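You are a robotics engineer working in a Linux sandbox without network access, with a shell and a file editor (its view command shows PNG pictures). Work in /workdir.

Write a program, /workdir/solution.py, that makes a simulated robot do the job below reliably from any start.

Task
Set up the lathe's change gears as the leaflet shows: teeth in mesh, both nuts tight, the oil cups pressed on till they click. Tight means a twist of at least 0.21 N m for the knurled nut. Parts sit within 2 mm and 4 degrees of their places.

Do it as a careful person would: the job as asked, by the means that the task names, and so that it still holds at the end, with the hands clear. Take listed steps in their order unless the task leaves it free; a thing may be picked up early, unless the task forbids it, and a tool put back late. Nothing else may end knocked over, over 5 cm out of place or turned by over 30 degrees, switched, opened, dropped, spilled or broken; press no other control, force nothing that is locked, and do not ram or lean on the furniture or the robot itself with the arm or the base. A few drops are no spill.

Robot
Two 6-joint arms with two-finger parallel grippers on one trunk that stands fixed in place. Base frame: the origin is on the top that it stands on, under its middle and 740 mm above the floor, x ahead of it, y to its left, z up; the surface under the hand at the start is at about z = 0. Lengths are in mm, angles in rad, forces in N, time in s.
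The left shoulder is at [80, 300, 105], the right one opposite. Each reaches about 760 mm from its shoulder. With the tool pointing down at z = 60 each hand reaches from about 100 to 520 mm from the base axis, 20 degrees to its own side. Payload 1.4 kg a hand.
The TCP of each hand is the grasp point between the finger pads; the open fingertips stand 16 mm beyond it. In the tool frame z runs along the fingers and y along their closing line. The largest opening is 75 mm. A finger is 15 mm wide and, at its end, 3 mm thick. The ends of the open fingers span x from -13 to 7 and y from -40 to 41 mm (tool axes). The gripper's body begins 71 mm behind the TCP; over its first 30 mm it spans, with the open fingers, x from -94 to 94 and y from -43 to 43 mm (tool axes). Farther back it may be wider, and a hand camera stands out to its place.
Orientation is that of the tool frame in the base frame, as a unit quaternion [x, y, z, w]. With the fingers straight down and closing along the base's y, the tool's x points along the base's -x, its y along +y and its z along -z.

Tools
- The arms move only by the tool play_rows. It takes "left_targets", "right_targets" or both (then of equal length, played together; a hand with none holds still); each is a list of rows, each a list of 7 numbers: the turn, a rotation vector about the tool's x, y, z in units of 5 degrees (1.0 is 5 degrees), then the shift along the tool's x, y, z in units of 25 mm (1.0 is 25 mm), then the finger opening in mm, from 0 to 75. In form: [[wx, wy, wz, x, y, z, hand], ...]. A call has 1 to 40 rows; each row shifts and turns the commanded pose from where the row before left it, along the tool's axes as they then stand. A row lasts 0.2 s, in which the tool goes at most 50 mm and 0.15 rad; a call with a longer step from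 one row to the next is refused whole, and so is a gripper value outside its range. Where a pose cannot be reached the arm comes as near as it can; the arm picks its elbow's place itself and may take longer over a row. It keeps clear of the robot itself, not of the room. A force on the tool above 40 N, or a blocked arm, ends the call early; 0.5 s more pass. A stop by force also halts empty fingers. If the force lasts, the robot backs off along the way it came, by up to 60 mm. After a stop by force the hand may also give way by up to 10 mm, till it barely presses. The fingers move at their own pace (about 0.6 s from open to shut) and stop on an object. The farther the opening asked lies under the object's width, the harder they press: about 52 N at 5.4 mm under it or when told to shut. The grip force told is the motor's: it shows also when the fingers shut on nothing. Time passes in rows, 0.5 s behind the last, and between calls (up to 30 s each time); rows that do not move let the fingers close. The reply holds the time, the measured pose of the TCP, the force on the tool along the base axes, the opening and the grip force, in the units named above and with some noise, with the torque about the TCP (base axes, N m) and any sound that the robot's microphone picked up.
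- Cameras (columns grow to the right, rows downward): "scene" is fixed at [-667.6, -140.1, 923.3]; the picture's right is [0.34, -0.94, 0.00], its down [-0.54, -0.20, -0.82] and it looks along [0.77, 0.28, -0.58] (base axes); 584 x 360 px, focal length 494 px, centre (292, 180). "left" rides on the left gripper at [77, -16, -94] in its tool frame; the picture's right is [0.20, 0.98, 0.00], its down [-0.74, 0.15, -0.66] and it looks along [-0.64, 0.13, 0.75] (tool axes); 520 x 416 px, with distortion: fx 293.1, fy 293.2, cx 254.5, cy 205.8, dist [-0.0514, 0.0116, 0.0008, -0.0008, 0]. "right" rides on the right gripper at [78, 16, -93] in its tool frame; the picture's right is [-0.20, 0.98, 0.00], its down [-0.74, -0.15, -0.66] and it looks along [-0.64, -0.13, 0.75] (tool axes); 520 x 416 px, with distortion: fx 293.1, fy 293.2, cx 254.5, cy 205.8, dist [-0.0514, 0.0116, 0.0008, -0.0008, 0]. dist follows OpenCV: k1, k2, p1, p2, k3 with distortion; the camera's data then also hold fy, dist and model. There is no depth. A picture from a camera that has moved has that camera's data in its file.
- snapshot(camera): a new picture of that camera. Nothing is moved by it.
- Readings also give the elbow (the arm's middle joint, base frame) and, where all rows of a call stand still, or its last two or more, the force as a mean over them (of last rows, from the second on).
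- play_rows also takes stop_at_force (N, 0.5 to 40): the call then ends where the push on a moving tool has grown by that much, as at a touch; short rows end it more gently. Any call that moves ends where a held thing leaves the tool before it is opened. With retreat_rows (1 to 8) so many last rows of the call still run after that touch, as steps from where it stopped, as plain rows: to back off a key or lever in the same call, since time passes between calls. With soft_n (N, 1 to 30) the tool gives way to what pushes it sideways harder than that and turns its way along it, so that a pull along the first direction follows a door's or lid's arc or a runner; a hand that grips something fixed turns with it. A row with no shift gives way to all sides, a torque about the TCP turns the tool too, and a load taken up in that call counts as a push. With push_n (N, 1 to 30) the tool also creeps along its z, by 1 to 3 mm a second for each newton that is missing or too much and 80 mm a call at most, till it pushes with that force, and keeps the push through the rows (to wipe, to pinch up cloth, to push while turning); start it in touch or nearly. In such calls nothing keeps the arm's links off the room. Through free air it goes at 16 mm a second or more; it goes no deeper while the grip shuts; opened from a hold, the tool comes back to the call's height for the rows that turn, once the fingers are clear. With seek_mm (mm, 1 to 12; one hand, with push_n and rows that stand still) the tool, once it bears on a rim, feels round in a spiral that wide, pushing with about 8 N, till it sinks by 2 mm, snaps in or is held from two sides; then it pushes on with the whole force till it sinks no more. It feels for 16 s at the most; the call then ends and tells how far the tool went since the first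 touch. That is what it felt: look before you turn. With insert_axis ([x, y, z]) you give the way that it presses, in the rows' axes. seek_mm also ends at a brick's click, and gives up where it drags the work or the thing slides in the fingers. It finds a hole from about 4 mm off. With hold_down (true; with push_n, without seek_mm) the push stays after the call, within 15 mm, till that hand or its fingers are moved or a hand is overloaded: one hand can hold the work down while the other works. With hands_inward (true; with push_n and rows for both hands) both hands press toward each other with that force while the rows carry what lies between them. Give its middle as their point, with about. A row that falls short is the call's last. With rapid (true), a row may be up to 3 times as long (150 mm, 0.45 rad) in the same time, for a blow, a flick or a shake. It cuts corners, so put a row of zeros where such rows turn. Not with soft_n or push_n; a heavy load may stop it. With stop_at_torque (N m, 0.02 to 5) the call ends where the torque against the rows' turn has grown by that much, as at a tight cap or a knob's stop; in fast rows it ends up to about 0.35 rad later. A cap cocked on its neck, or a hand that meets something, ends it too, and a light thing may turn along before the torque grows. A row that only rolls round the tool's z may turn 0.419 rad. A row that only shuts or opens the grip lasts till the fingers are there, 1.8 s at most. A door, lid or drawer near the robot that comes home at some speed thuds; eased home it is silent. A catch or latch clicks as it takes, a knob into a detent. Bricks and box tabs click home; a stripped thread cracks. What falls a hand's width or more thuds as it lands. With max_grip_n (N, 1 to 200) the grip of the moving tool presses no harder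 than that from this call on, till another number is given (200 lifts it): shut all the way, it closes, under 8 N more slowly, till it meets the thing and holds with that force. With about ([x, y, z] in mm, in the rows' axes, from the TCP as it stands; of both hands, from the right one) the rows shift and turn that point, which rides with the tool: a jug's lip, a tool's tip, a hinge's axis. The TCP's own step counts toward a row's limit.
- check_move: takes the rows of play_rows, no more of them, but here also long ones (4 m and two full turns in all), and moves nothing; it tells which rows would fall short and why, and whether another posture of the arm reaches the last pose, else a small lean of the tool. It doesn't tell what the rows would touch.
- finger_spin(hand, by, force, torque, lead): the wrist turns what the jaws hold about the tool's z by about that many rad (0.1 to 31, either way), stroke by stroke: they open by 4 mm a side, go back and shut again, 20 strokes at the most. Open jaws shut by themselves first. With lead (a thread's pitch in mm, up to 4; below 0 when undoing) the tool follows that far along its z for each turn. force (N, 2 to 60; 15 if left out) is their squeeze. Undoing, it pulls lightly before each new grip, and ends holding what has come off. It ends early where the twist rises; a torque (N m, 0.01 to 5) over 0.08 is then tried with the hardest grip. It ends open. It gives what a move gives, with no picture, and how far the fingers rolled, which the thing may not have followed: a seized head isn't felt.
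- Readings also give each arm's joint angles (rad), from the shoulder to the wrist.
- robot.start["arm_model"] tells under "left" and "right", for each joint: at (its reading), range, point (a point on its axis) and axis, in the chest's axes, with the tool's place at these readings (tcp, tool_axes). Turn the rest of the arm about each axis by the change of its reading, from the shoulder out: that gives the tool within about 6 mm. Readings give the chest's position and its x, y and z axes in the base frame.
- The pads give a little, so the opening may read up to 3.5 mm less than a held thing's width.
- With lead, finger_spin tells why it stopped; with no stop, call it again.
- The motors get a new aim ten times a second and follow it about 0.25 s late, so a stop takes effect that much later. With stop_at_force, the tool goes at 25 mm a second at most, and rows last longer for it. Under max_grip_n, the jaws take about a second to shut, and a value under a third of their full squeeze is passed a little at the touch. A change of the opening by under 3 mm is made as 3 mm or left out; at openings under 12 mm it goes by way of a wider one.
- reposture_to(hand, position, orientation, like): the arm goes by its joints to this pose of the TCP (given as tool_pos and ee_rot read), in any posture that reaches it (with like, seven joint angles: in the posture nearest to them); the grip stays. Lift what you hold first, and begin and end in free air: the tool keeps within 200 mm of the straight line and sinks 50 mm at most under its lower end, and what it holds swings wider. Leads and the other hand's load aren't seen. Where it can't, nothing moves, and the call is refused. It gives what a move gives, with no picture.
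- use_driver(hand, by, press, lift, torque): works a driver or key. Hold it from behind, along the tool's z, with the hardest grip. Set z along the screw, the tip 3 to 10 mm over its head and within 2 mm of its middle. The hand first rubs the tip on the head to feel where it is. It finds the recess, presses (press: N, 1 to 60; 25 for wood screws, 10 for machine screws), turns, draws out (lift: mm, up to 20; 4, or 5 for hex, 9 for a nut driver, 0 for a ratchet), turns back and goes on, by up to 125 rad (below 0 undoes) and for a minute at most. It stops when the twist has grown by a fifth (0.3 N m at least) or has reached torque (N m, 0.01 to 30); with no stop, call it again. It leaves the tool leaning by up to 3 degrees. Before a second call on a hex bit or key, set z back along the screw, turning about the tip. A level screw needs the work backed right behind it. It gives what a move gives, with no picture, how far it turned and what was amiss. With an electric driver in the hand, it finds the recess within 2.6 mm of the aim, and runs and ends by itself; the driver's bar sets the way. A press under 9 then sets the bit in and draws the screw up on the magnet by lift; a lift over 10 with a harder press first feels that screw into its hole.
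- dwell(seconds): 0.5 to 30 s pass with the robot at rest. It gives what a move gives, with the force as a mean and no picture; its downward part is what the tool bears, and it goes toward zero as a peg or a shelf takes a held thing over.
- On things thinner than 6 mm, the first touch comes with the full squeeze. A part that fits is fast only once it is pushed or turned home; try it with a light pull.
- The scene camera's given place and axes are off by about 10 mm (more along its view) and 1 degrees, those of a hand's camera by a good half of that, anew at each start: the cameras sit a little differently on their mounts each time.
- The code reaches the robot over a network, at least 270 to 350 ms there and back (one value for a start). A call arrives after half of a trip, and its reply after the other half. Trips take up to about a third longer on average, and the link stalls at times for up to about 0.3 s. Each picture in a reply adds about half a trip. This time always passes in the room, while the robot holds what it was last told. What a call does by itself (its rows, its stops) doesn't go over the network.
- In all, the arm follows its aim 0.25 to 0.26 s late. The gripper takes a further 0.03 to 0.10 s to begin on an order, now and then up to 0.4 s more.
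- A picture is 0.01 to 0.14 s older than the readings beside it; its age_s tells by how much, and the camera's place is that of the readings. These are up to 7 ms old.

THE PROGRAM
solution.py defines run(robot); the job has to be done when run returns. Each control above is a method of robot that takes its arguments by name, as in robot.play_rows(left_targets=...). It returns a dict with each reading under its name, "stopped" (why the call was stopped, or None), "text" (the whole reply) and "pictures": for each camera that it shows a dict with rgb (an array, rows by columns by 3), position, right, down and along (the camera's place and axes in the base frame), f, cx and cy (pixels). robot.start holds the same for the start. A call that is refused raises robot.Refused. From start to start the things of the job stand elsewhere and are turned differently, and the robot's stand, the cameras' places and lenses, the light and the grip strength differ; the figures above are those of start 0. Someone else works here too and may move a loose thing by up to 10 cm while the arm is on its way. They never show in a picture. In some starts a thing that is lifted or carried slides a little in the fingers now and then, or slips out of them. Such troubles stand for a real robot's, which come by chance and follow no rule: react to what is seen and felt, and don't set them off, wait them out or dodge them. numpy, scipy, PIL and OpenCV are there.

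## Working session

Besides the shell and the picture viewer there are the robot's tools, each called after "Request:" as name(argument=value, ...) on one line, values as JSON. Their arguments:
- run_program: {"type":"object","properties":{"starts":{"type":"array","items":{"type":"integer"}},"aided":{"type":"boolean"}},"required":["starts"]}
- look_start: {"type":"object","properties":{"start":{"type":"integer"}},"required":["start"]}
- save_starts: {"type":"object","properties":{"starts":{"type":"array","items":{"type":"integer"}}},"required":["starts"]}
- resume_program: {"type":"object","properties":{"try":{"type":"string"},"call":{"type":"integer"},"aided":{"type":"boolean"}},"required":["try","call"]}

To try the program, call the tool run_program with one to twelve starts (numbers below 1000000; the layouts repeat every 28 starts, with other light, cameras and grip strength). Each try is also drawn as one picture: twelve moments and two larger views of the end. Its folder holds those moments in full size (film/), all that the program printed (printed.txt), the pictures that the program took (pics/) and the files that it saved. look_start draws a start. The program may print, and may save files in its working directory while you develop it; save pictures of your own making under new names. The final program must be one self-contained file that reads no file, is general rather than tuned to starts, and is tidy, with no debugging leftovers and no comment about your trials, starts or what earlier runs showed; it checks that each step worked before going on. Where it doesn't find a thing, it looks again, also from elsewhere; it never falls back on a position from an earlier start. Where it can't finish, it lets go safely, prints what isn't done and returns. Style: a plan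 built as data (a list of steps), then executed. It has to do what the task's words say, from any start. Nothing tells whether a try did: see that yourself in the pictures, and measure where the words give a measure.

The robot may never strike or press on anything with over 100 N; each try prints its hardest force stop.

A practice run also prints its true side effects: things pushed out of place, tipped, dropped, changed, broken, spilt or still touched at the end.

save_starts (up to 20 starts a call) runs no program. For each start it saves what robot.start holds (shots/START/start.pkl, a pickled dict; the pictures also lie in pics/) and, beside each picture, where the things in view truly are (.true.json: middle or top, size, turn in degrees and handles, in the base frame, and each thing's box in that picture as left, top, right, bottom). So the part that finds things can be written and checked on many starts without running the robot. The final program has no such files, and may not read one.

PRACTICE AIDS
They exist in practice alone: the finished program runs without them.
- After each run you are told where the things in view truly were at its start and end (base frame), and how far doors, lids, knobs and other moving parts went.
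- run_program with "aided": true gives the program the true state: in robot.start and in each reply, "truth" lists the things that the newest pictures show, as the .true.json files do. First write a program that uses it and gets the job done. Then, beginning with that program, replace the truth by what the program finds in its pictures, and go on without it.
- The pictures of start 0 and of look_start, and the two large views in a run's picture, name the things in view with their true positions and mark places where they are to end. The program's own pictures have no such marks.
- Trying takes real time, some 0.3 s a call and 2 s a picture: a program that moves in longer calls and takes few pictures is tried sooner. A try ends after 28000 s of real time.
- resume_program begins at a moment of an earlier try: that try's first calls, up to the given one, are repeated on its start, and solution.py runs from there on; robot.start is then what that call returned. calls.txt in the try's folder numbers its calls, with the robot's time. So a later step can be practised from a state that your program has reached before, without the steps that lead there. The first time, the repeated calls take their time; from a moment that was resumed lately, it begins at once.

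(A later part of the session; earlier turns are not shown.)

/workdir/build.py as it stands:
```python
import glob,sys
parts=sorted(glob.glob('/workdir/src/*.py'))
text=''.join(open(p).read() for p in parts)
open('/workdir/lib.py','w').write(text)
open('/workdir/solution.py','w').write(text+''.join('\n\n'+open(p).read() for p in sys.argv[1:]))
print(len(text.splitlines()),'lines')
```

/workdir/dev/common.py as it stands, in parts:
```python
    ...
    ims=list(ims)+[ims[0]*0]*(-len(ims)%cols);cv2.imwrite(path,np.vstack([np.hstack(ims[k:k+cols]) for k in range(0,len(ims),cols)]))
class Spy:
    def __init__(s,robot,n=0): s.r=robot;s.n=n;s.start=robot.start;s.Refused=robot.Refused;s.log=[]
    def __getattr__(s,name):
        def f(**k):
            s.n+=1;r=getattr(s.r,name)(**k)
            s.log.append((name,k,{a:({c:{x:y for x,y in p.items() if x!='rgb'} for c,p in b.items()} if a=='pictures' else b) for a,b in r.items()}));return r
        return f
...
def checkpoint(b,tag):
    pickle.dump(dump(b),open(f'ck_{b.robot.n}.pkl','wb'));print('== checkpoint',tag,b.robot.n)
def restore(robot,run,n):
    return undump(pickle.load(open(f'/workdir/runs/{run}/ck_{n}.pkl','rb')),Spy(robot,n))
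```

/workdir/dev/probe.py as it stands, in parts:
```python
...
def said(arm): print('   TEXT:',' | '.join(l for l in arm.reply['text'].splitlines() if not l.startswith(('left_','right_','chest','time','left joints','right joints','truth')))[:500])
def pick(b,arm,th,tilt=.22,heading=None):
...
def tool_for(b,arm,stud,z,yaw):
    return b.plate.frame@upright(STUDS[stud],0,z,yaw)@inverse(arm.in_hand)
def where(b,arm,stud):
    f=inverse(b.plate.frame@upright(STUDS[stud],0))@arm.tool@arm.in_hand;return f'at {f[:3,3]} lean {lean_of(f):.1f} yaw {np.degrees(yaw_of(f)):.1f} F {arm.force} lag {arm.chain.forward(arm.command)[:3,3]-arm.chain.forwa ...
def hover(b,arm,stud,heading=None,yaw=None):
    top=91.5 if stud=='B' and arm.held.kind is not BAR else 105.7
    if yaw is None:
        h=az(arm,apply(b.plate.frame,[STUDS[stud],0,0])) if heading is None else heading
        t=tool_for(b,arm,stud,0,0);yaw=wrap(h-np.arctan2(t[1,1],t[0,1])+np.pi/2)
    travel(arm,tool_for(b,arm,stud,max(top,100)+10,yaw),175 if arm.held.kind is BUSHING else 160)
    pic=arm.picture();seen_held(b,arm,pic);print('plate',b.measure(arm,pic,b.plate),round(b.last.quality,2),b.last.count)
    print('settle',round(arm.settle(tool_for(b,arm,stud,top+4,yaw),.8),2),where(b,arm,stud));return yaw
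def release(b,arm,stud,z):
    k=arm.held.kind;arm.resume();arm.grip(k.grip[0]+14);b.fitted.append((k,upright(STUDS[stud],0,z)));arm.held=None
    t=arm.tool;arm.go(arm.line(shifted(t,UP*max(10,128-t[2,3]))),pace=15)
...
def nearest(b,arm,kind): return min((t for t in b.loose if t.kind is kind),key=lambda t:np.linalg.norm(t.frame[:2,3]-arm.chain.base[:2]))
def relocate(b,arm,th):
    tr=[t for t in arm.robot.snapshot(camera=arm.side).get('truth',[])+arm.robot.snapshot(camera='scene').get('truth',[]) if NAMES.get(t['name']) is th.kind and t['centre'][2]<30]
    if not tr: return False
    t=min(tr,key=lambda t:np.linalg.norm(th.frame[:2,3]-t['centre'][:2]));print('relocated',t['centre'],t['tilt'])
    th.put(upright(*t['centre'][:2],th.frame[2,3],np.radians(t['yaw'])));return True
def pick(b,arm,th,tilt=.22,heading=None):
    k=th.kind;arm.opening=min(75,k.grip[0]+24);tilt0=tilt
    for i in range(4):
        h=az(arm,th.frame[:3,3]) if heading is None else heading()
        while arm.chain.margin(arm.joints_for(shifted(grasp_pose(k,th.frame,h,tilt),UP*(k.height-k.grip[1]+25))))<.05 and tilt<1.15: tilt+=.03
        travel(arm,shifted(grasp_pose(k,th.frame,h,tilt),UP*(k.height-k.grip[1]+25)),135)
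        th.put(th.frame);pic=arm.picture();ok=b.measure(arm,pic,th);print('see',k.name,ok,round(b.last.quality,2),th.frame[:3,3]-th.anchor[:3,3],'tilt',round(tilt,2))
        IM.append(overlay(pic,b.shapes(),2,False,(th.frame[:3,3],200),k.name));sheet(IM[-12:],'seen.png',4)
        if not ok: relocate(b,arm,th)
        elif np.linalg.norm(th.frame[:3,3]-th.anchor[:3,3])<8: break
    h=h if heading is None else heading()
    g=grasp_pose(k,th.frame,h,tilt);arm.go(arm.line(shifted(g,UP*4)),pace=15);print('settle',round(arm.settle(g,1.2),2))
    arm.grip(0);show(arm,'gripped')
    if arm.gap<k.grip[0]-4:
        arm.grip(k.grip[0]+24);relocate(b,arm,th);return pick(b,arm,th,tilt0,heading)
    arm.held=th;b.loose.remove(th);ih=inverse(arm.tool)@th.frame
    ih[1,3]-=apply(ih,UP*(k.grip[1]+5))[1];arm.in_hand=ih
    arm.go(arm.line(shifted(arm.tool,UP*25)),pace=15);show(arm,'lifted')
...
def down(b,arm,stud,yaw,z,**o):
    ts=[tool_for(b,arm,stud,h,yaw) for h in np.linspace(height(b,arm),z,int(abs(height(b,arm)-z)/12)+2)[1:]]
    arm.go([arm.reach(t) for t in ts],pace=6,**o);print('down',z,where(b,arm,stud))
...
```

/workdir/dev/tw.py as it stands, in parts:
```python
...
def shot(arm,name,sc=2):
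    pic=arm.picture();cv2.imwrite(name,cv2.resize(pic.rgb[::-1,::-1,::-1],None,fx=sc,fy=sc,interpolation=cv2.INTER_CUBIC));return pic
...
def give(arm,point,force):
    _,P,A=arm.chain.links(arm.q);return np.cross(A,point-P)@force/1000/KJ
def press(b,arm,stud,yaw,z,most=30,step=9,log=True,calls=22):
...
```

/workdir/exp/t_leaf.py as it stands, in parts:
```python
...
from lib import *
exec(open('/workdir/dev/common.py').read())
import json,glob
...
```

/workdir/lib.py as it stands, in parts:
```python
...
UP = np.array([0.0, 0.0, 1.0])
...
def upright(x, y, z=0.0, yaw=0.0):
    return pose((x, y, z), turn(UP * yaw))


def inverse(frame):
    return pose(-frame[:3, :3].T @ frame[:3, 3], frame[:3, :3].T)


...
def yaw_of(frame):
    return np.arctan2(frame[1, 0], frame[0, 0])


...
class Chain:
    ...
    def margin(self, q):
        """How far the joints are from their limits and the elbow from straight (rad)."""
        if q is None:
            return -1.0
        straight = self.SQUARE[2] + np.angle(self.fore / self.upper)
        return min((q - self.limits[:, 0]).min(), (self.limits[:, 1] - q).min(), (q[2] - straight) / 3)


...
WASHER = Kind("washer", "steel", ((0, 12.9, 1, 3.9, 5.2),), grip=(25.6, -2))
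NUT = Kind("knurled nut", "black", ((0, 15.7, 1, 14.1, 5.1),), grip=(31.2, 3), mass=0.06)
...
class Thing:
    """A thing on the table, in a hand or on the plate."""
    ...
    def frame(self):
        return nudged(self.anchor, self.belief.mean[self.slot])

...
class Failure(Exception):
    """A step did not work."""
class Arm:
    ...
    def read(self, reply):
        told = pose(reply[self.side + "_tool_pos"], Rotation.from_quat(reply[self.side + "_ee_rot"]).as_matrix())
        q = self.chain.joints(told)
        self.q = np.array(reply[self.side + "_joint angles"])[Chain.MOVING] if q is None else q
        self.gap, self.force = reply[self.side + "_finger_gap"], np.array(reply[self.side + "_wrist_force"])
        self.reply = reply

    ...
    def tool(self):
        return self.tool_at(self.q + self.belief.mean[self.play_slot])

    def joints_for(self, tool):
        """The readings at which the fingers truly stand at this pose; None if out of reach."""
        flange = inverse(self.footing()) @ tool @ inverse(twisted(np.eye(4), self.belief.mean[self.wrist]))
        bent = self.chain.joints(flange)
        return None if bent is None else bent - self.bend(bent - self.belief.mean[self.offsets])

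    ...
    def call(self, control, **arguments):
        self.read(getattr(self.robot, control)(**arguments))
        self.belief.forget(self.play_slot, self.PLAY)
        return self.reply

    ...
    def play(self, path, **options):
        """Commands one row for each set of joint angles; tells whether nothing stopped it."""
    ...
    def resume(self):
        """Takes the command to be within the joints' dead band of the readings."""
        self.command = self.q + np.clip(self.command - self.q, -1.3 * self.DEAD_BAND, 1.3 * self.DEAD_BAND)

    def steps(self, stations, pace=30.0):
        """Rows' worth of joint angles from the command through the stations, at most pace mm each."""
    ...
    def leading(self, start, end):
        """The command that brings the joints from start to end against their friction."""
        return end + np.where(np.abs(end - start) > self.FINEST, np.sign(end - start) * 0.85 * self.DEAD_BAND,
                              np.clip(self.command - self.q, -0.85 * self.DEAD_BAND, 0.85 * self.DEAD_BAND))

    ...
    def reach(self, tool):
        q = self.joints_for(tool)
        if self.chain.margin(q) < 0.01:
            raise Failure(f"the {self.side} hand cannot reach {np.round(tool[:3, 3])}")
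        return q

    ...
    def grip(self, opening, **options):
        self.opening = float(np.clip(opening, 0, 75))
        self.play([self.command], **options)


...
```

Request:
resume_program(try="runs/030_start1", call=298, aided=true)

```text
start 1: the program ran to its end; ended at 565 s after 46 calls; force stops 0; side effects: none; picture: runs/032_start1/film.png
truly, at the start (base frame, mm): gear plate middle [373.0, 145.0, 53.0], turned -136.0 degrees; flanged bushing middle [698.0, 240.0, 26.0], turned 18.0 degrees; flanged bushing middle [488.0, 394.0, 26.0], turned 90.0 degrees; flanged bushing middle [332.0, 235.0, 26.0], turned -139.0 degrees; small steel gear middle [380.0, 431.0, 12.0], turned -176.0 degrees; large iron gear middle [218.0, 14.0, 14.0], turned -133.0 degrees; small brass gear middle [524.0, 455.0, 12.0], turned -97.0 degrees; large fiber gear middle [576.0, 257.0, 12.0], turned 66.0 degrees; spacer middle [160.0, -152.0, 12.0], turned -51.0 degrees; spacer middle [268.0, -72.0, 12.0], turned 105.0 degrees; tie bar middle [479.0, 115.0, 19.0], turned -135.0 degrees; knurled nut middle [268.0, 287.0, 7.0], turned -116.0 degrees; knurled nut middle [116.0, 201.0, 7.0], turned 177.0 degrees; oil cup middle [433.0, 311.0, 9.0], turned 85.0 degrees; oil cup middle [280.0, 176.0, 9.0], turned -20.0 degrees; oil cup middle [185.0, 191.0, 9.0], turned -174.0 degrees
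truly, at the end (base frame, mm): gear plate middle [373.0, 145.0, 53.0], turned -136.0 degrees; small steel gear middle [424.0, 194.0, 33.0], turned 135.0 degrees; large iron gear middle [379.0, 150.0, 35.0], turned -97.0 degrees; small brass gear middle [379.0, 150.0, 57.0], turned -95.0 degrees; large fiber gear middle [333.0, 106.0, 57.0], turned 35.0 degrees; spacer middle [424.0, 194.0, 57.0], turned 5.0 degrees; tie bar middle [378.0, 150.0, 74.0], turned -136.0 degrees; thick washer middle [391.0, 26.0, 17.0], turned -135.0 degrees; knurled nut middle [268.0, 287.0, 7.0], turned -116.0 degrees; knurled nut middle [116.0, 201.0, 7.0], turned 177.0 degrees; oil cup middle [433.0, 311.0, 9.0], turned 85.0 degrees; oil cup middle [280.0, 176.0, 9.0], turned -20.0 degrees; oil cup middle [185.0, 191.0, 9.0], turned -174.0 degrees; gear grease tin middle [269.0, -410.0, 43.0], turned -135.0 degrees; leaflet middle [573.0, -63.0, 133.0], turned -142.0 degrees
down 78 at [ 0.   0.3 78.9] lean 0.2 yaw 171.4 F [ 3.8 -1.7  0.5] lag [-0.2  0.4  0.3] None
down 66 at [-0.3 -0.1 68. ] lean 0.1 yaw 171.5 F [ 0.1 -0.8  1. ] lag [-0.4  0.  -8.8] None
press 0N>63.8/0.3 2N>57.5/0.3 3N>50.5/0.2 4N>48.9/0.2 8N>48.6/0.2
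    at [-0.8 -0.6 48.6] lean 0.2 yaw 171.6 F [-1.  -0.4  7.3] lag [ -6.4   5.  -19.7] None
[([379.0, 150.0, 57.0], -95.0, 0), ([333.0, 106.0, 57.0], 35.0, 0)]
== checkpoint before bar 311
see tie bar True 0.85 [1.6 0.2 0. ] tilt 0.22
settle 1.46
gripped    n=318 t=535.5 gap 23.8 F [-3.  -0.5  1.2] lag [ 1.7  3.8 -5.5] None
lifted     n=319 t=537.0 gap 23.8 F [-6.2  2.1 -4.3] lag [1.9 3.1 3.2] None
== checkpoint bar held 319
held True 0.82 117 [-0.2  0.  -0. ] [ 0.1 -0.1 -0.4]
plate True 1.0 25
settle 1.16 at [  0.1  -1.  108.2] lean 0.4 yaw 0.1 F [ 0.4 -1.1 -4.6] lag [ 5.1 -2.2  8.8] None
== checkpoint bar over 327
[([378.0, 150.0, 112.0], -136.0, 0)]
down 100 at [ 1.6 -0.5 99.8] lean 0.3 yaw -0.2 F [ 5.6 -2.1 -1.2] lag [ 0.1 -1.4  1.7] None
[([378.0, 150.0, 103.0], -136.0, 0)]
down 92 at [-0.1 -0.3 94. ] lean 0.2 yaw 0.0 F [ 3.6 -3.3 -0.7] lag [ 0.2  0.5 -0.5] None
[([379.0, 150.0, 97.0], -136.0, 0)]
down 85 at [ 0.5  0.3 86. ] lean 0.2 yaw 0.0 F [ 5.4 -3.1 -0.8] lag [-0.9 -1.2  0.5] None
[([379.0, 150.0, 89.0], -136.0, 0)]
press 0N>79.2/0.1 1N>72.4/0.1 2N>70.9/0.2 5N>70.6/0.2
    at [-0.2  0.1 70.6] lean 0.2 yaw 0.0 F [ 2.7 -2.3  4.1] lag [ -3.3   1.4 -11.4] None
[([378.0, 150.0, 74.0], -136.0, 0)]
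== checkpoint bar down 340
[([378.0, 150.0, 74.0], -136.0, 0)]
== checkpoint before washer 343
```

```bash
cd /workdir
cat >> dev/tw.py <<'EOF'
def short(arm,*names):
    return [(t['centre'],t['yaw'],t['tilt']) for t in arm.robot.snapshot(camera=arm.side).get('truth',[]) if t['name'] in names and t['centre'][2]>28]
EOF
cat > dev/t2.py <<'EOF'
def run(robot):
    b=restore(robot,'032_start1',343);arm=b.arms[0]
    print([(t.kind.name,t.frame[:3,3]) for t in b.loose])
    if not any(t.kind is WASHER for t in b.loose):
        for p in ((391,26),(350,-11)): b.loose.append(Thing(b.belief,WASHER,upright(*p,15)))
    for stud in 'AC':
        th=nearest(b,arm,WASHER);pick(b,arm,th,.22);yaw=hover(b,arm,stud);checkpoint(b,'washer over');print(short(arm,'thick washer'))
        down(b,arm,stud,yaw,95);press(b,arm,stud,yaw,79,most=8);print(short(arm,'thick washer'))
        release(b,arm,stud,78);print(short(arm,'thick washer'))
    checkpoint(b,'before nut')
    th=nearest(b,arm,NUT);pick(b,arm,th,0);yaw=hover(b,arm,'C');checkpoint(b,'nut over');print(short(arm,'knurled nut'))
    down(b,arm,'C',yaw,97);press(b,arm,'C',yaw,82,most=6);print(short(arm,'knurled nut'));checkpoint(b,'nut down')
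    shot(arm,'a.png')
EOF
python build.py dev/common.py dev/probe.py dev/tw.py dev/t2.py
```

```text
823 lines
```

Request:
resume_program(try="runs/032_start1", call=343, aided=true)

```text
start 1: the simulator could not run this start; take another
```

```bash
cd /workdir && ls runs | tail -4; ls runs/033* 2>/dev/null; cat runs/033*/printed.txt 2>/dev/null | tail; tail -3 runs/032_start1/calls.txt; df -h . | tail -1; free -m | head -2; du -sh runs
```

```text
030_start1
031_start1
032_start1
033_start1
ck_353.pkl
ck_378.pkl
ck_391.pkl
pics
printed.txt
seen.png
solution.py
relocated [116.0, 201.0, 7.0] 0
see knurled nut True 0.76 [-0.1 -0.7 -0. ] tilt 0
settle 34.17
gripped    n=5133 t=6014.5 gap 0.0 F [1.2 0.7 1.4] lag [ -6.7  -0.8 -71.5] None
relocated [116.0, 201.0, 7.0] 0
see knurled nut True 0.77 [-0.1 -0.5 -0. ] tilt 0
settle 33.39
gripped    n=5146 t=6057.2 gap 0.0 F [1.  0.9 0.7] lag [ -5.8  -1.8 -70.1] None
relocated [116.0, 201.0, 7.0] 0
see knurled nut True 0.76 [-0.5 -0.4  0. ] tilt 0
342 564.2 s play_rows
343 564.6 s snapshot
344 565.1 s snapshot
/dev/vda        252G  3.3G   78G   4% /
               total        used        free      shared  buff/cache   available
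Mem:            3984         253        3824          13          63        3731
757M	runs
```

```bash
cd /workdir && head -42 runs/033_start1/printed.txt | cut -c1-190; ls runs/033_start1/pics | sed -n '1,60p' | grep png | tr '\n' ' '; (cd runs/033_start1/pics && ls | sort -n | tail -n +81 | xargs rm -f)
python - <<'EOF'
s=open('/workdir/dev/common.py').read()
s=s.replace("def __init__(s,robot,n=0): s.r=robot;s.n=n;","def __init__(s,robot,n=0): s.r=robot;s.n=n;s.last=n+CAP;")
s=s.replace("            s.n+=1;r=","            if s.n>=s.last: raise SystemExit('call cap')\n            s.n+=1;r=")
s=s.replace("class Spy:","CAP=200\nclass Spy:")
open('/workdir/dev/common.py','w').write(s)
EOF
```

```text
[('knurled nut', array([268., 287.,   0.])), ('knurled nut', array([116., 201.,   0.])), ('oil cup', array([433., 311.,   0.])), ('oil cup', array([280., 176.,   0.])), ('oil cup', array([18
see washer True 0.96 [-0.5 -0.5  0. ] tilt 0.22
settle 1.01
gripped    n=349 t=576.2 gap 24.7 F [-2.2  1.8  0.1] lag [ 2.4 -4.  -1.5] None
lifted     n=350 t=577.6 gap 24.7 F [-0.5  0.6 -2.4] lag [ 0.6 -2.3 15.5] None
held True 0.9 41 [-0.1 -0.4  0. ] [-0.5 -0.  -0. ]
plate True 0.69 89
settle 0.21 at [ -0.1   0.1 109.6] lean 0.2 yaw 39.7 F [ 5.7 -1.8  2. ] lag [-1.  -2.5  1.9] None
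== checkpoint washer over 353
[([426.0, 194.0, 111.0], -96.0, 1)]
down 95 at [ 0.4 -0.2 94.2] lean 0.3 yaw 39.7 F [ 5.8 -2.   1.5] lag [-0.4 -2.5  2.6] None
press 0N>88.1/0.2 1N>81.8/0.4 3N>81.5/0.1 6N>80.6/0.0 8N>80.4/0.0 8N>80.4/0.0
    at [ 0.4 -1.4 80.4] lean 0.0 yaw 39.8 F [ 2.5 -0.6 10.6] lag [ -6.5   1.4 -26.2] None
[([424.0, 194.0, 83.0], -96.0, 0)]
[([424.0, 194.0, 80.0], -96.0, 0)]
see washer True 0.88 [0.6 1.5 0. ] tilt 0.22
settle 1.41
gripped    n=374 t=609.7 gap 24.5 F [-4.7  4.3  0.5] lag [ 5.4 -3.1 -1.3] None
lifted     n=375 t=611.1 gap 24.5 F [-0.5 -0.1 -2.8] lag [ 2.  -0.6 15.7] None
held True 0.82 40 [-0.  -0.2  0. ] [ 0.1 -0.   0.2]
plate True 0.77 173
settle 0.6 at [  0.4  -0.5 110. ] lean 0.4 yaw 5.2 F [ 3.7 -2.4  2. ] lag [1.2 1.2 0.8] None
== checkpoint washer over 378
[([333.0, 105.0, 112.0], -131.0, 1), ([424.0, 194.0, 80.0], -96.0, 0)]
down 95 at [ 0.3 -1.  93. ] lean 0.4 yaw 5.2 F [ 4.  -2.9  1.4] lag [1.4 0.6 3.1] None
press 0N>84.0/0.3 0N>80.8/0.4 3N>80.7/0.3 7N>80.4/0.2 8N>80.1/0.2 8N>80.1/0.2
    at [ 0.3 -1.  80.1] lean 0.2 yaw 5.2 F [ 1.2 -1.6 12.8] lag [ -5.8   4.2 -22.8] None
[([333.0, 106.0, 83.0], -130.0, 0), ([423.0, 194.0, 80.0], -96.0, 2)]
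[([333.0, 106.0, 80.0], -131.0, 0), ([424.0, 194.0, 80.0], -96.0, 0)]
== checkpoint before nut 391
see knurled nut True 0.79 [-0.8 -0.5 -0. ] tilt 0
settle 35.61
gripped    n=401 t=644.1 gap 0.0 F [-0.7 -1.4  2.7] lag [ -0.6  -0.9 -75.1] None
relocated [116.0, 201.0, 7.0] 0
see knurled nut True 0.76 [-0.6 -0.6 -0. ] tilt 0
settle 34.87
gripped    n=414 t=658.5 gap 0.0 F [ 1.  -0.5  2.2] lag [ -1.5   1.2 -73.4] None
relocated [116.0, 201.0, 7.0] 0
see knurled nut True 0.8 [-0.4 -0.6 -0. ] tilt 0
settle 35.59
gripped    n=427 t=673.0 gap 0.0 F [-1.2 -0.7  1.9] lag [ -1.5   0.6 -74.3] None
relocated [116.0, 201.0, 7.0] 0
1009_left.png 1010_scene.png 1012_left.png 1022_left.png 1023_scene.png 1025_left.png 1035_left.png 1036_scene.png 1038_left.png 1048_left.png 1049_scene.png 1051_left.png 1061_left.png 1062_scene.png 1064_left.png 1074_left.png 1075_scene.png 1077_left.png 1087_left.png 1088_scene.png 1090_left.png 1100_left.png 1101_scene.png 1103_left.png 1113_left.png 1114_scene.png 1116_left.png 1126_left.png 1127_scene.png 1129_left.png 
```

```bash
cd /workdir && python - <<'EOF'
s=open('/workdir/dev/t2.py').read()
s=s.replace("th=nearest(b,arm,NUT);","th=[t for t in b.loose if t.kind is NUT][0];").replace("    print([(t.kind.name,t.frame[:3,3]) for t in b.loose])\n","")
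s=s.replace("checkpoint(b,'washer over');print(short(arm,'thick washer'))","").replace("press(b,arm,stud,yaw,79,most=8);print(short(arm,'thick washer'))","press(b,arm,stud,yaw,81,most=4,log=False)")
open('/workdir/dev/t2.py','w').write(s)
s=open('/workdir/dev/probe.py').read()
s=s.replace("arm.grip(k.grip[0]+24);relocate(b,arm,th);return pick(b,arm,th,tilt0,heading)","raise Failure('closed on nothing')")
open('/workdir/dev/probe.py','w').write(s)
EOF
python build.py dev/common.py dev/probe.py dev/tw.py dev/t2.py
```

```text
823 lines
```

Request:
resume_program(try="runs/032_start1", call=343, aided=true)

```text
start 1: the program ran to its end; ended at 667 s after 74 calls; force stops 0; side effects: cg nut0 is still touched; picture: runs/034_start1/film.png
truly, at the start (base frame, mm): gear plate middle [373.0, 145.0, 53.0], turned -136.0 degrees; flanged bushing middle [698.0, 240.0, 26.0], turned 18.0 degrees; flanged bushing middle [488.0, 394.0, 26.0], turned 90.0 degrees; flanged bushing middle [332.0, 235.0, 26.0], turned -139.0 degrees; small steel gear middle [380.0, 431.0, 12.0], turned -176.0 degrees; large iron gear middle [218.0, 14.0, 14.0], turned -133.0 degrees; small brass gear middle [524.0, 455.0, 12.0], turned -97.0 degrees; large fiber gear middle [576.0, 257.0, 12.0], turned 66.0 degrees; spacer middle [160.0, -152.0, 12.0], turned -51.0 degrees; spacer middle [268.0, -72.0, 12.0], turned 105.0 degrees; tie bar middle [479.0, 115.0, 19.0], turned -135.0 degrees; knurled nut middle [268.0, 287.0, 7.0], turned -116.0 degrees; knurled nut middle [116.0, 201.0, 7.0], turned 177.0 degrees; oil cup middle [433.0, 311.0, 9.0], turned 85.0 degrees; oil cup middle [280.0, 176.0, 9.0], turned -20.0 degrees; oil cup middle [185.0, 191.0, 9.0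], turned -174.0 degrees
truly, at the end (base frame, mm): gear plate middle [373.0, 145.0, 53.0], turned -136.0 degrees; small steel gear middle [424.0, 194.0, 33.0], turned 135.0 degrees; large iron gear middle [379.0, 150.0, 35.0], turned -97.0 degrees; small brass gear middle [379.0, 150.0, 57.0], turned -95.0 degrees; large fiber gear middle [333.0, 106.0, 57.0], turned 37.0 degrees; spacer middle [424.0, 194.0, 57.0], turned 5.0 degrees; tie bar middle [379.0, 150.0, 74.0], turned -136.0 degrees; thick washer middle [333.0, 106.0, 80.0], turned -129.0 degrees; thick washer middle [424.0, 194.0, 80.0], turned -96.0 degrees; knurled nut middle [333.0, 106.0, 98.0], turned -153.0 degrees; knurled nut middle [116.0, 201.0, 7.0], turned 177.0 degrees; oil cup middle [433.0, 311.0, 9.0], turned 85.0 degrees; oil cup middle [280.0, 176.0, 9.0], turned -20.0 degrees; oil cup middle [185.0, 191.0, 9.0], turned -174.0 degrees; gear grease tin middle [269.0, -410.0, 43.0], turned -135.0 degrees; leaflet middle [573.0, -63.0, 133.0], turned -142.0 degrees
see washer True 0.85 [-0.7 -0.6  0. ] tilt 0.22
settle 1.08
gripped    n=352 t=578.9 gap 24.7 F [-4.1  5.3  0. ] lag [ 2.7 -3.5 -1. ] None
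lifted     n=353 t=580.3 gap 24.7 F [-0.5  0.9 -2.8] lag [ 0.3 -1.  15.5] None
held True 0.85 41 [-0.2 -0.3  0. ] [-0.7  0.  -0.2]
plate True 0.76 90
settle 0.65 at [  0.2   0.3 108.7] lean 0.2 yaw 39.9 F [ 6.7 -1.2  1.9] lag [-1.1 -2.6  2.7] None
down 95 at [ 1.  -0.6 93.9] lean 0.4 yaw 39.9 F [ 6.4 -1.7  1.4] lag [ 0.2 -2.5  2.8] None
[([424.0, 194.0, 80.0], -96.0, 0)]
see washer True 0.94 [0.2 1.3 0. ] tilt 0.22
settle 0.97
gripped    n=373 t=608.7 gap 24.2 F [-1.4 -0.3  2.5] lag [ 2.6  1.2 -6.4] None
lifted     n=374 t=610.1 gap 24.2 F [ 0.1 -0.3 -4. ] lag [ 3.5 -0.9 15.6] None
held True 0.85 40 [-0.1 -0.3  0. ] [ 0.5 -0.1  0.2]
plate True 0.79 170
settle 1.35 at [ -0.2  -0.4 112.1] lean 0.4 yaw 5.4 F [-2.2  0.8 -1.2] lag [ 0.9 -1.1 -3.7] None
down 95 at [-0.2 -1.1 95.8] lean 0.3 yaw 5.4 F [-0.2 -0.3  1.6] lag [ 0.4 -1.3 -7.6] None
[([333.0, 106.0, 80.0], -129.0, 0), ([424.0, 194.0, 80.0], -96.0, 0)]
== checkpoint before nut 391
see knurled nut True 0.8 [-1.8  1.   0. ] tilt 0
settle 0.77
gripped    n=398 t=642.9 gap 30.7 F [0.3 0.5 3.5] lag [-2.9  0.5 -3.9] None
lifted     n=399 t=644.4 gap 30.7 F [ 0.1 -0.7 -3. ] lag [ 0.7 -0.3  6.3] None
held True 0.64 58 [-0.2  0.7 -0. ] [-0.1 -0.1  0.2]
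plate True 0.77 166
settle 1.04 at [ -0.9  -0.5 109. ] lean 0.1 yaw -10.9 F [ 0.8 -0.9 -2.4] lag [ 4.  -3.   6.7] None
== checkpoint nut over 407
[([334.0, 106.0, 115.0], -148.0, 1)]
down 97 at [-0.8  0.4 96. ] lean 0.0 yaw -11.1 F [ 4.8 -3.5  1.1] lag [-1.  -0.4  2.2] None
press 0N>90.7/0.2 2N>90.2/0.5 5N>90.1/0.8 6N>90.1/0.8 6N>90.1/0.8
    at [-0.2  0.  90.1] lean 0.9 yaw -11.1 F [ 3.8 -2.7 12.2] lag [ -2.2   1.2 -22.3] None
[([333.0, 106.0, 98.0], -153.0, 0)]
== checkpoint nut down 416
```

```bash
cd /workdir && cat > dev/t2.py <<'EOF'
def run(robot):
    b=restore(robot,'034_start1',416);arm=b.arms[0]
    for by in (6,12,20):
        t=arm.reply['time'];arm.call('finger_spin',hand='left',by=by,force=20,torque=.3,lead=1.5);said(arm)
        print(round(arm.reply['time']-t,1),arm.gap,where(b,arm,'C'),short(arm,'knurled nut','gear plate'),arm.q*57.3)
    arm.command=arm.q.copy();arm.opening=arm.gap;checkpoint(b,'spun');shot(arm,'a.png')
EOF
python build.py dev/common.py dev/probe.py dev/tw.py dev/t2.py
```

```text
823 lines
```

Request:
resume_program(try="runs/034_start1", call=416, aided=true)

```text
start 1: the program ran to its end; ended at 792 s after 7 calls; force stops 0; side effects: cg fiber is still touched; cg bar is still touched; cg nut0 is still touched; picture: runs/035_start1/film.png
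truly, at the start (base frame, mm): gear plate middle [373.0, 145.0, 53.0], turned -136.0 degrees; flanged bushing middle [698.0, 240.0, 26.0], turned 18.0 degrees; flanged bushing middle [488.0, 394.0, 26.0], turned 90.0 degrees; flanged bushing middle [332.0, 235.0, 26.0], turned -139.0 degrees; small steel gear middle [380.0, 431.0, 12.0], turned -176.0 degrees; large iron gear middle [218.0, 14.0, 14.0], turned -133.0 degrees; small brass gear middle [524.0, 455.0, 12.0], turned -97.0 degrees; large fiber gear middle [576.0, 257.0, 12.0], turned 66.0 degrees; spacer middle [160.0, -152.0, 12.0], turned -51.0 degrees; spacer middle [268.0, -72.0, 12.0], turned 105.0 degrees; tie bar middle [479.0, 115.0, 19.0], turned -135.0 degrees; knurled nut middle [268.0, 287.0, 7.0], turned -116.0 degrees; knurled nut middle [116.0, 201.0, 7.0], turned 177.0 degrees; oil cup middle [433.0, 311.0, 9.0], turned 85.0 degrees; oil cup middle [280.0, 176.0, 9.0], turned -20.0 degrees; oil cup middle [185.0, 191.0, 9.0], turned -174.0 degrees
truly, at the end (base frame, mm): gear plate middle [373.0, 145.0, 53.0], turned -136.0 degrees; small steel gear middle [424.0, 194.0, 33.0], turned 135.0 degrees; large iron gear middle [379.0, 150.0, 35.0], turned -97.0 degrees; small brass gear middle [379.0, 150.0, 57.0], turned -94.0 degrees; large fiber gear middle [333.0, 107.0, 57.0], turned 35.0 degrees; spacer middle [424.0, 194.0, 57.0], turned 5.0 degrees; tie bar middle [378.0, 150.0, 74.0], turned -136.0 degrees; thick washer middle [333.0, 106.0, 80.0], turned -130.0 degrees; thick washer middle [423.0, 194.0, 80.0], turned -96.0 degrees; knurled nut middle [333.0, 106.0, 97.0], turned 88.0 degrees; knurled nut middle [116.0, 201.0, 7.0], turned 177.0 degrees; oil cup middle [433.0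, 311.0, 9.0], turned 85.0 degrees; oil cup middle [280.0, 176.0, 9.0], turned -20.0 degrees; oil cup middle [185.0, 191.0, 9.0], turned -174.0 degrees; gear grease tin middle [269.0, -410.0, 43.0], turned -135.0 degrees; leaflet middle [573.0, -63.0, 133.0], turned -142.0 degrees
   TEXT: fingers rolled: 2.164 | strokes: 5 | stopped: the arm has no room for the strokes
33.1 31.2 at [-2.   0.2 81.2] lean 0.9 yaw -115.1 F [ 4.3 -2.6  0.8] lag [-3.1 -2.8  4.7] the arm has no room for the strokes [([373.0, 145.0, 53.0], -136.0, 0), ([333.0, 106.0, 97.0], 88.0, 0)] [ 42.2  12.8  95.9  71.6  90.3 -94.1]
   TEXT: fingers rolled: 0.035 | strokes: 2
59.8 74.4 at [ 0.   9.5 56.3] lean 2.9 yaw -137.7 F [-2.  -0.2  2.3] lag [-8.2  5.  30. ] None [([373.0, 145.0, 53.0], -136.0, 0), ([333.0, 106.0, 97.0], 88.0, 0)] [  41.7   10.1  105.    63.2   90.  -117.2]
   TEXT: fingers rolled: 0.052 | strokes: 3 | stopped: the arm has no room for the strokes
31.2 29.5 at [-9.3  0.8 56.7] lean 3.1 yaw -123.3 F [ 1.7 -1.3  1.1] lag [-8.9 -6.3 29.1] the arm has no room for the strokes [([373.0, 145.0, 53.0], -136.0, 0), ([333.0, 106.0, 97.0], 88.0, 0)] [  41.9   14.6   99.5   68.4   92.3 -102.6]
== checkpoint spun 422
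```

```bash
cd /workdir
cat > dev/t2.py <<'EOF'
def run(robot):
    b=restore(robot,'034_start1',416);arm=b.arms[0];stud='C'
    y0=yaw_of(inverse(b.plate.frame)@arm.tool@arm.in_hand)
    ok=[y for y in y0+np.arange(-2.2,2.2,.05) if arm.chain.margin(arm.joints_for(tool_for(b,arm,stud,90,y)))>.15]
    lo,hi=min(ok),max(ok);print('range',lo-y0,hi-y0);z=90.5;y=y0
    def sweep(a,c,z0,z1,step,f=0,**o):
        n=int(abs(c-a)/step)+1;qs=[arm.reach(tool_for(b,arm,stud,z0+(z1-z0)*k/n,a+(c-a)*k/n)) for k in range(n+1)]
        g=give(arm,arm.tool[:3,3],-UP*f);path=[arm.leading(p,q)+g for p,q in zip(qs,qs[1:])]
        path=arm.steps(path[:1],20)+path[1:]
        return arm.play(path,**o)
    for k in range(16):
        t=arm.reply['time']
        done=not sweep(y,lo,z,z-.8,.13,2,stop_at_torque=.3,max_grip_n=25);T=arm.reply['left_torque']
        print(k,where(b,arm,stud),'T',T,'gap',arm.gap,short(arm,'knurled nut'))
        if done: said(arm);checkpoint(b,'tight');break
        z-=1.5*(y-lo)/6.28
        arm.resume();arm.grip(46);sweep(lo,hi,z,z,.13);print('   back',where(b,arm,stud));arm.grip(0);y=hi
    for k in range(3):
        y=yaw_of(inverse(b.plate.frame)@arm.tool@arm.in_hand);y=lo+(y-lo+.3)%(2*np.pi)-.3
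        if y-.2<lo: break
        sweep(y,y-.15,z,z,.03,0);print(where(b,arm,stud),'T',arm.reply['left_torque'],short(arm,'knurled nut','gear plate'));said(arm)
EOF
python build.py dev/common.py dev/probe.py dev/tw.py dev/t2.py
```

```text
823 lines
```

Request:
resume_program(try="runs/034_start1", call=416, aided=true)

```text
start 1: the program ran to its end; ended at 846 s after 53 calls; force stops 0; side effects: cg nut0 is still touched; picture: runs/036_start1/film.png
truly, at the start (base frame, mm): gear plate middle [373.0, 145.0, 53.0], turned -136.0 degrees; flanged bushing middle [698.0, 240.0, 26.0], turned 18.0 degrees; flanged bushing middle [488.0, 394.0, 26.0], turned 90.0 degrees; flanged bushing middle [332.0, 235.0, 26.0], turned -139.0 degrees; small steel gear middle [380.0, 431.0, 12.0], turned -176.0 degrees; large iron gear middle [218.0, 14.0, 14.0], turned -133.0 degrees; small brass gear middle [524.0, 455.0, 12.0], turned -97.0 degrees; large fiber gear middle [576.0, 257.0, 12.0], turned 66.0 degrees; spacer middle [160.0, -152.0, 12.0], turned -51.0 degrees; spacer middle [268.0, -72.0, 12.0], turned 105.0 degrees; tie bar middle [479.0, 115.0, 19.0], turned -135.0 degrees; knurled nut middle [268.0, 287.0, 7.0], turned -116.0 degrees; knurled nut middle [116.0, 201.0, 7.0], turned 177.0 degrees; oil cup middle [433.0, 311.0, 9.0], turned 85.0 degrees; oil cup middle [280.0, 176.0, 9.0], turned -20.0 degrees; oil cup middle [185.0, 191.0, 9.0], turned -174.0 degrees
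truly, at the end (base frame, mm): gear plate middle [373.0, 145.0, 53.0], turned -136.0 degrees; small steel gear middle [424.0, 194.0, 33.0], turned 135.0 degrees; large iron gear middle [379.0, 150.0, 35.0], turned -97.0 degrees; small brass gear middle [379.0, 150.0, 57.0], turned -95.0 degrees; large fiber gear middle [333.0, 106.0, 57.0], turned 37.0 degrees; spacer middle [424.0, 194.0, 57.0], turned 5.0 degrees; tie bar middle [379.0, 150.0, 74.0], turned -136.0 degrees; thick washer middle [333.0, 106.0, 80.0], turned -130.0 degrees; thick washer middle [424.0, 194.0, 80.0], turned -96.0 degrees; knurled nut middle [333.0, 106.0, 89.0], turned -121.0 degrees; knurled nut middle [116.0, 201.0, 7.0], turned 177.0 degrees; oil cup middle [433.0, 311.0, 9.0], turned 85.0 degrees; oil cup middle [280.0, 176.0, 9.0], turned -20.0 degrees; oil cup middle [185.0, 191.0, 9.0], turned -174.0 degrees; gear grease tin middle [269.0, -410.0, 43.0], turned -135.0 degrees; leaflet middle [573.0, -63.0, 133.0], turned -142.0 degrees
t [ 3.1 -0.7 89.2] lean 0.8 yaw 97.2 F [ 4.1 -2.   1.4] lag [1.  0.5 0.2] None
3 at [-3.5 -0.  87.7] lean 0.9 yaw -129.0 F [ 3.8 -3.2  2.6] lag [-1.1  1.3 -2.5] None T [-0.16, 0.04, 0.07] gap 31.2 [([333.0, 106.0, 94.0], 125.0, 0)]
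   back at [ 3.4 -2.5 88.5] lean 0.7 yaw 97.3 F [ 4.2 -2.   1.5] lag [ 1.1  0.1 -0.1] None
4 at [-4.   0.1 87.5] lean 0.8 yaw -128.5 F [ 2.9 -2.4  2.3] lag [-1.7  0.9 -3.3] None T [-0.21, -0.12, 0.07] gap 31.0 [([333.0, 106.0, 94.0], -103.0, 0)]
   back at [ 2.4  0.  87.7] lean 0.6 yaw 97.6 F [ 4.5 -2.2  1.2] lag [ 0.6  0.4 -0.3] None
5 at [-4.3 -0.2 86.3] lean 1.0 yaw -128.4 F [ 1.7 -1.9  2.1] lag [-1.4  0.8 -3. ] None T [-0.27, -0.14, 0.12] gap 30.7 [([333.0, 106.0, 93.0], 28.0, 0)]
   back at [ 1.7 -0.3 86.9] lean 0.6 yaw 97.0 F [ 4.1 -2.   1.6] lag [-0.5  0.7 -0.5] None
6 at [-2.9 -0.3 85.6] lean 0.7 yaw -128.6 F [ 1.7 -3.7  3.1] lag [-0.6  1.3 -3.3] None T [-0.27, -0.01, 0.06] gap 31.2 [([333.0, 106.0, 92.0], 159.0, 0)]
   back at [ 1.9 -3.2 86.2] lean 0.4 yaw 96.7 F [ 4.9 -1.8  1.8] lag [ 2.4 -0.8 -0.9] None
7 at [-1.3 -0.9 84.6] lean 0.5 yaw -129.1 F [ 1.5 -3.4  1.9] lag [ 0.8  1.9 -3.3] None T [-0.18, -0.18, 0.09] gap 30.5 [([333.0, 106.0, 91.0], -67.0, 0)]
   back at [ 0.5 -2.3 85.6] lean 0.1 yaw 97.9 F [ 2.9 -2.6  0.6] lag [ 1.5 -1.  -1.4] None
8 at [-1.4 -0.8 84.4] lean 0.6 yaw -128.7 F [ 2. -3.  3.] lag [ 1.2  2.5 -3.8] None T [-0.23, -0.03, 0.09] gap 30.7 [([333.0, 106.0, 90.0], 62.0, 0)]
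   back at [-0.2 -3.5 84.4] lean 0.1 yaw 96.7 F [ 4.6 -2.5  1.2] lag [ 2.6 -1.7 -1.3] None
9 at [-2.  -0.8 83.3] lean 0.6 yaw -96.7 F [-0.2  0.7  0.5] lag [2.4 3.  2.6] stopped in row 29 (left hand): the torque grew by the amount asked; the commanded pose is now the measured one T [0.05, 0.09, -0.18] gap 30.5 [([333.0, 106.0, 89.0], -120.0, 0)]
   TEXT: stopped in row 29 (left hand): the torque grew by the amount asked; the commanded pose is now the measured one
== checkpoint tight 463
at [-1.  -0.3 83.3] lean 0.3 yaw -99.8 F [0.9 0.  2. ] lag [1.7 0.9 0.9] None T [-0.05, -0.1, 0.44] [([373.0, 145.0, 53.0], -136.0, 0), ([333.0, 106.0, 89.0], -120.0, 0)]
   TEXT: 
at [-0.7 -0.3 83.3] lean 0.2 yaw -103.0 F [ 3.  -0.2  1.2] lag [ 0.6 -0.5  0.8] None T [-0.09, -0.09, 0.42] [([373.0, 145.0, 53.0], -136.0, 0), ([333.0, 106.0, 89.0], -121.0, 0)]
   TEXT: 
at [-0.1  0.  83.4] lean 0.6 yaw -106.4 F [ 3.6 -1.9  2.9] lag [0.8 0.2 0.7] None T [-0.05, -0.05, 0.42] [([373.0, 145.0, 53.0], -136.0, 0), ([333.0, 106.0, 89.0], -121.0, 0)]
   TEXT:
```

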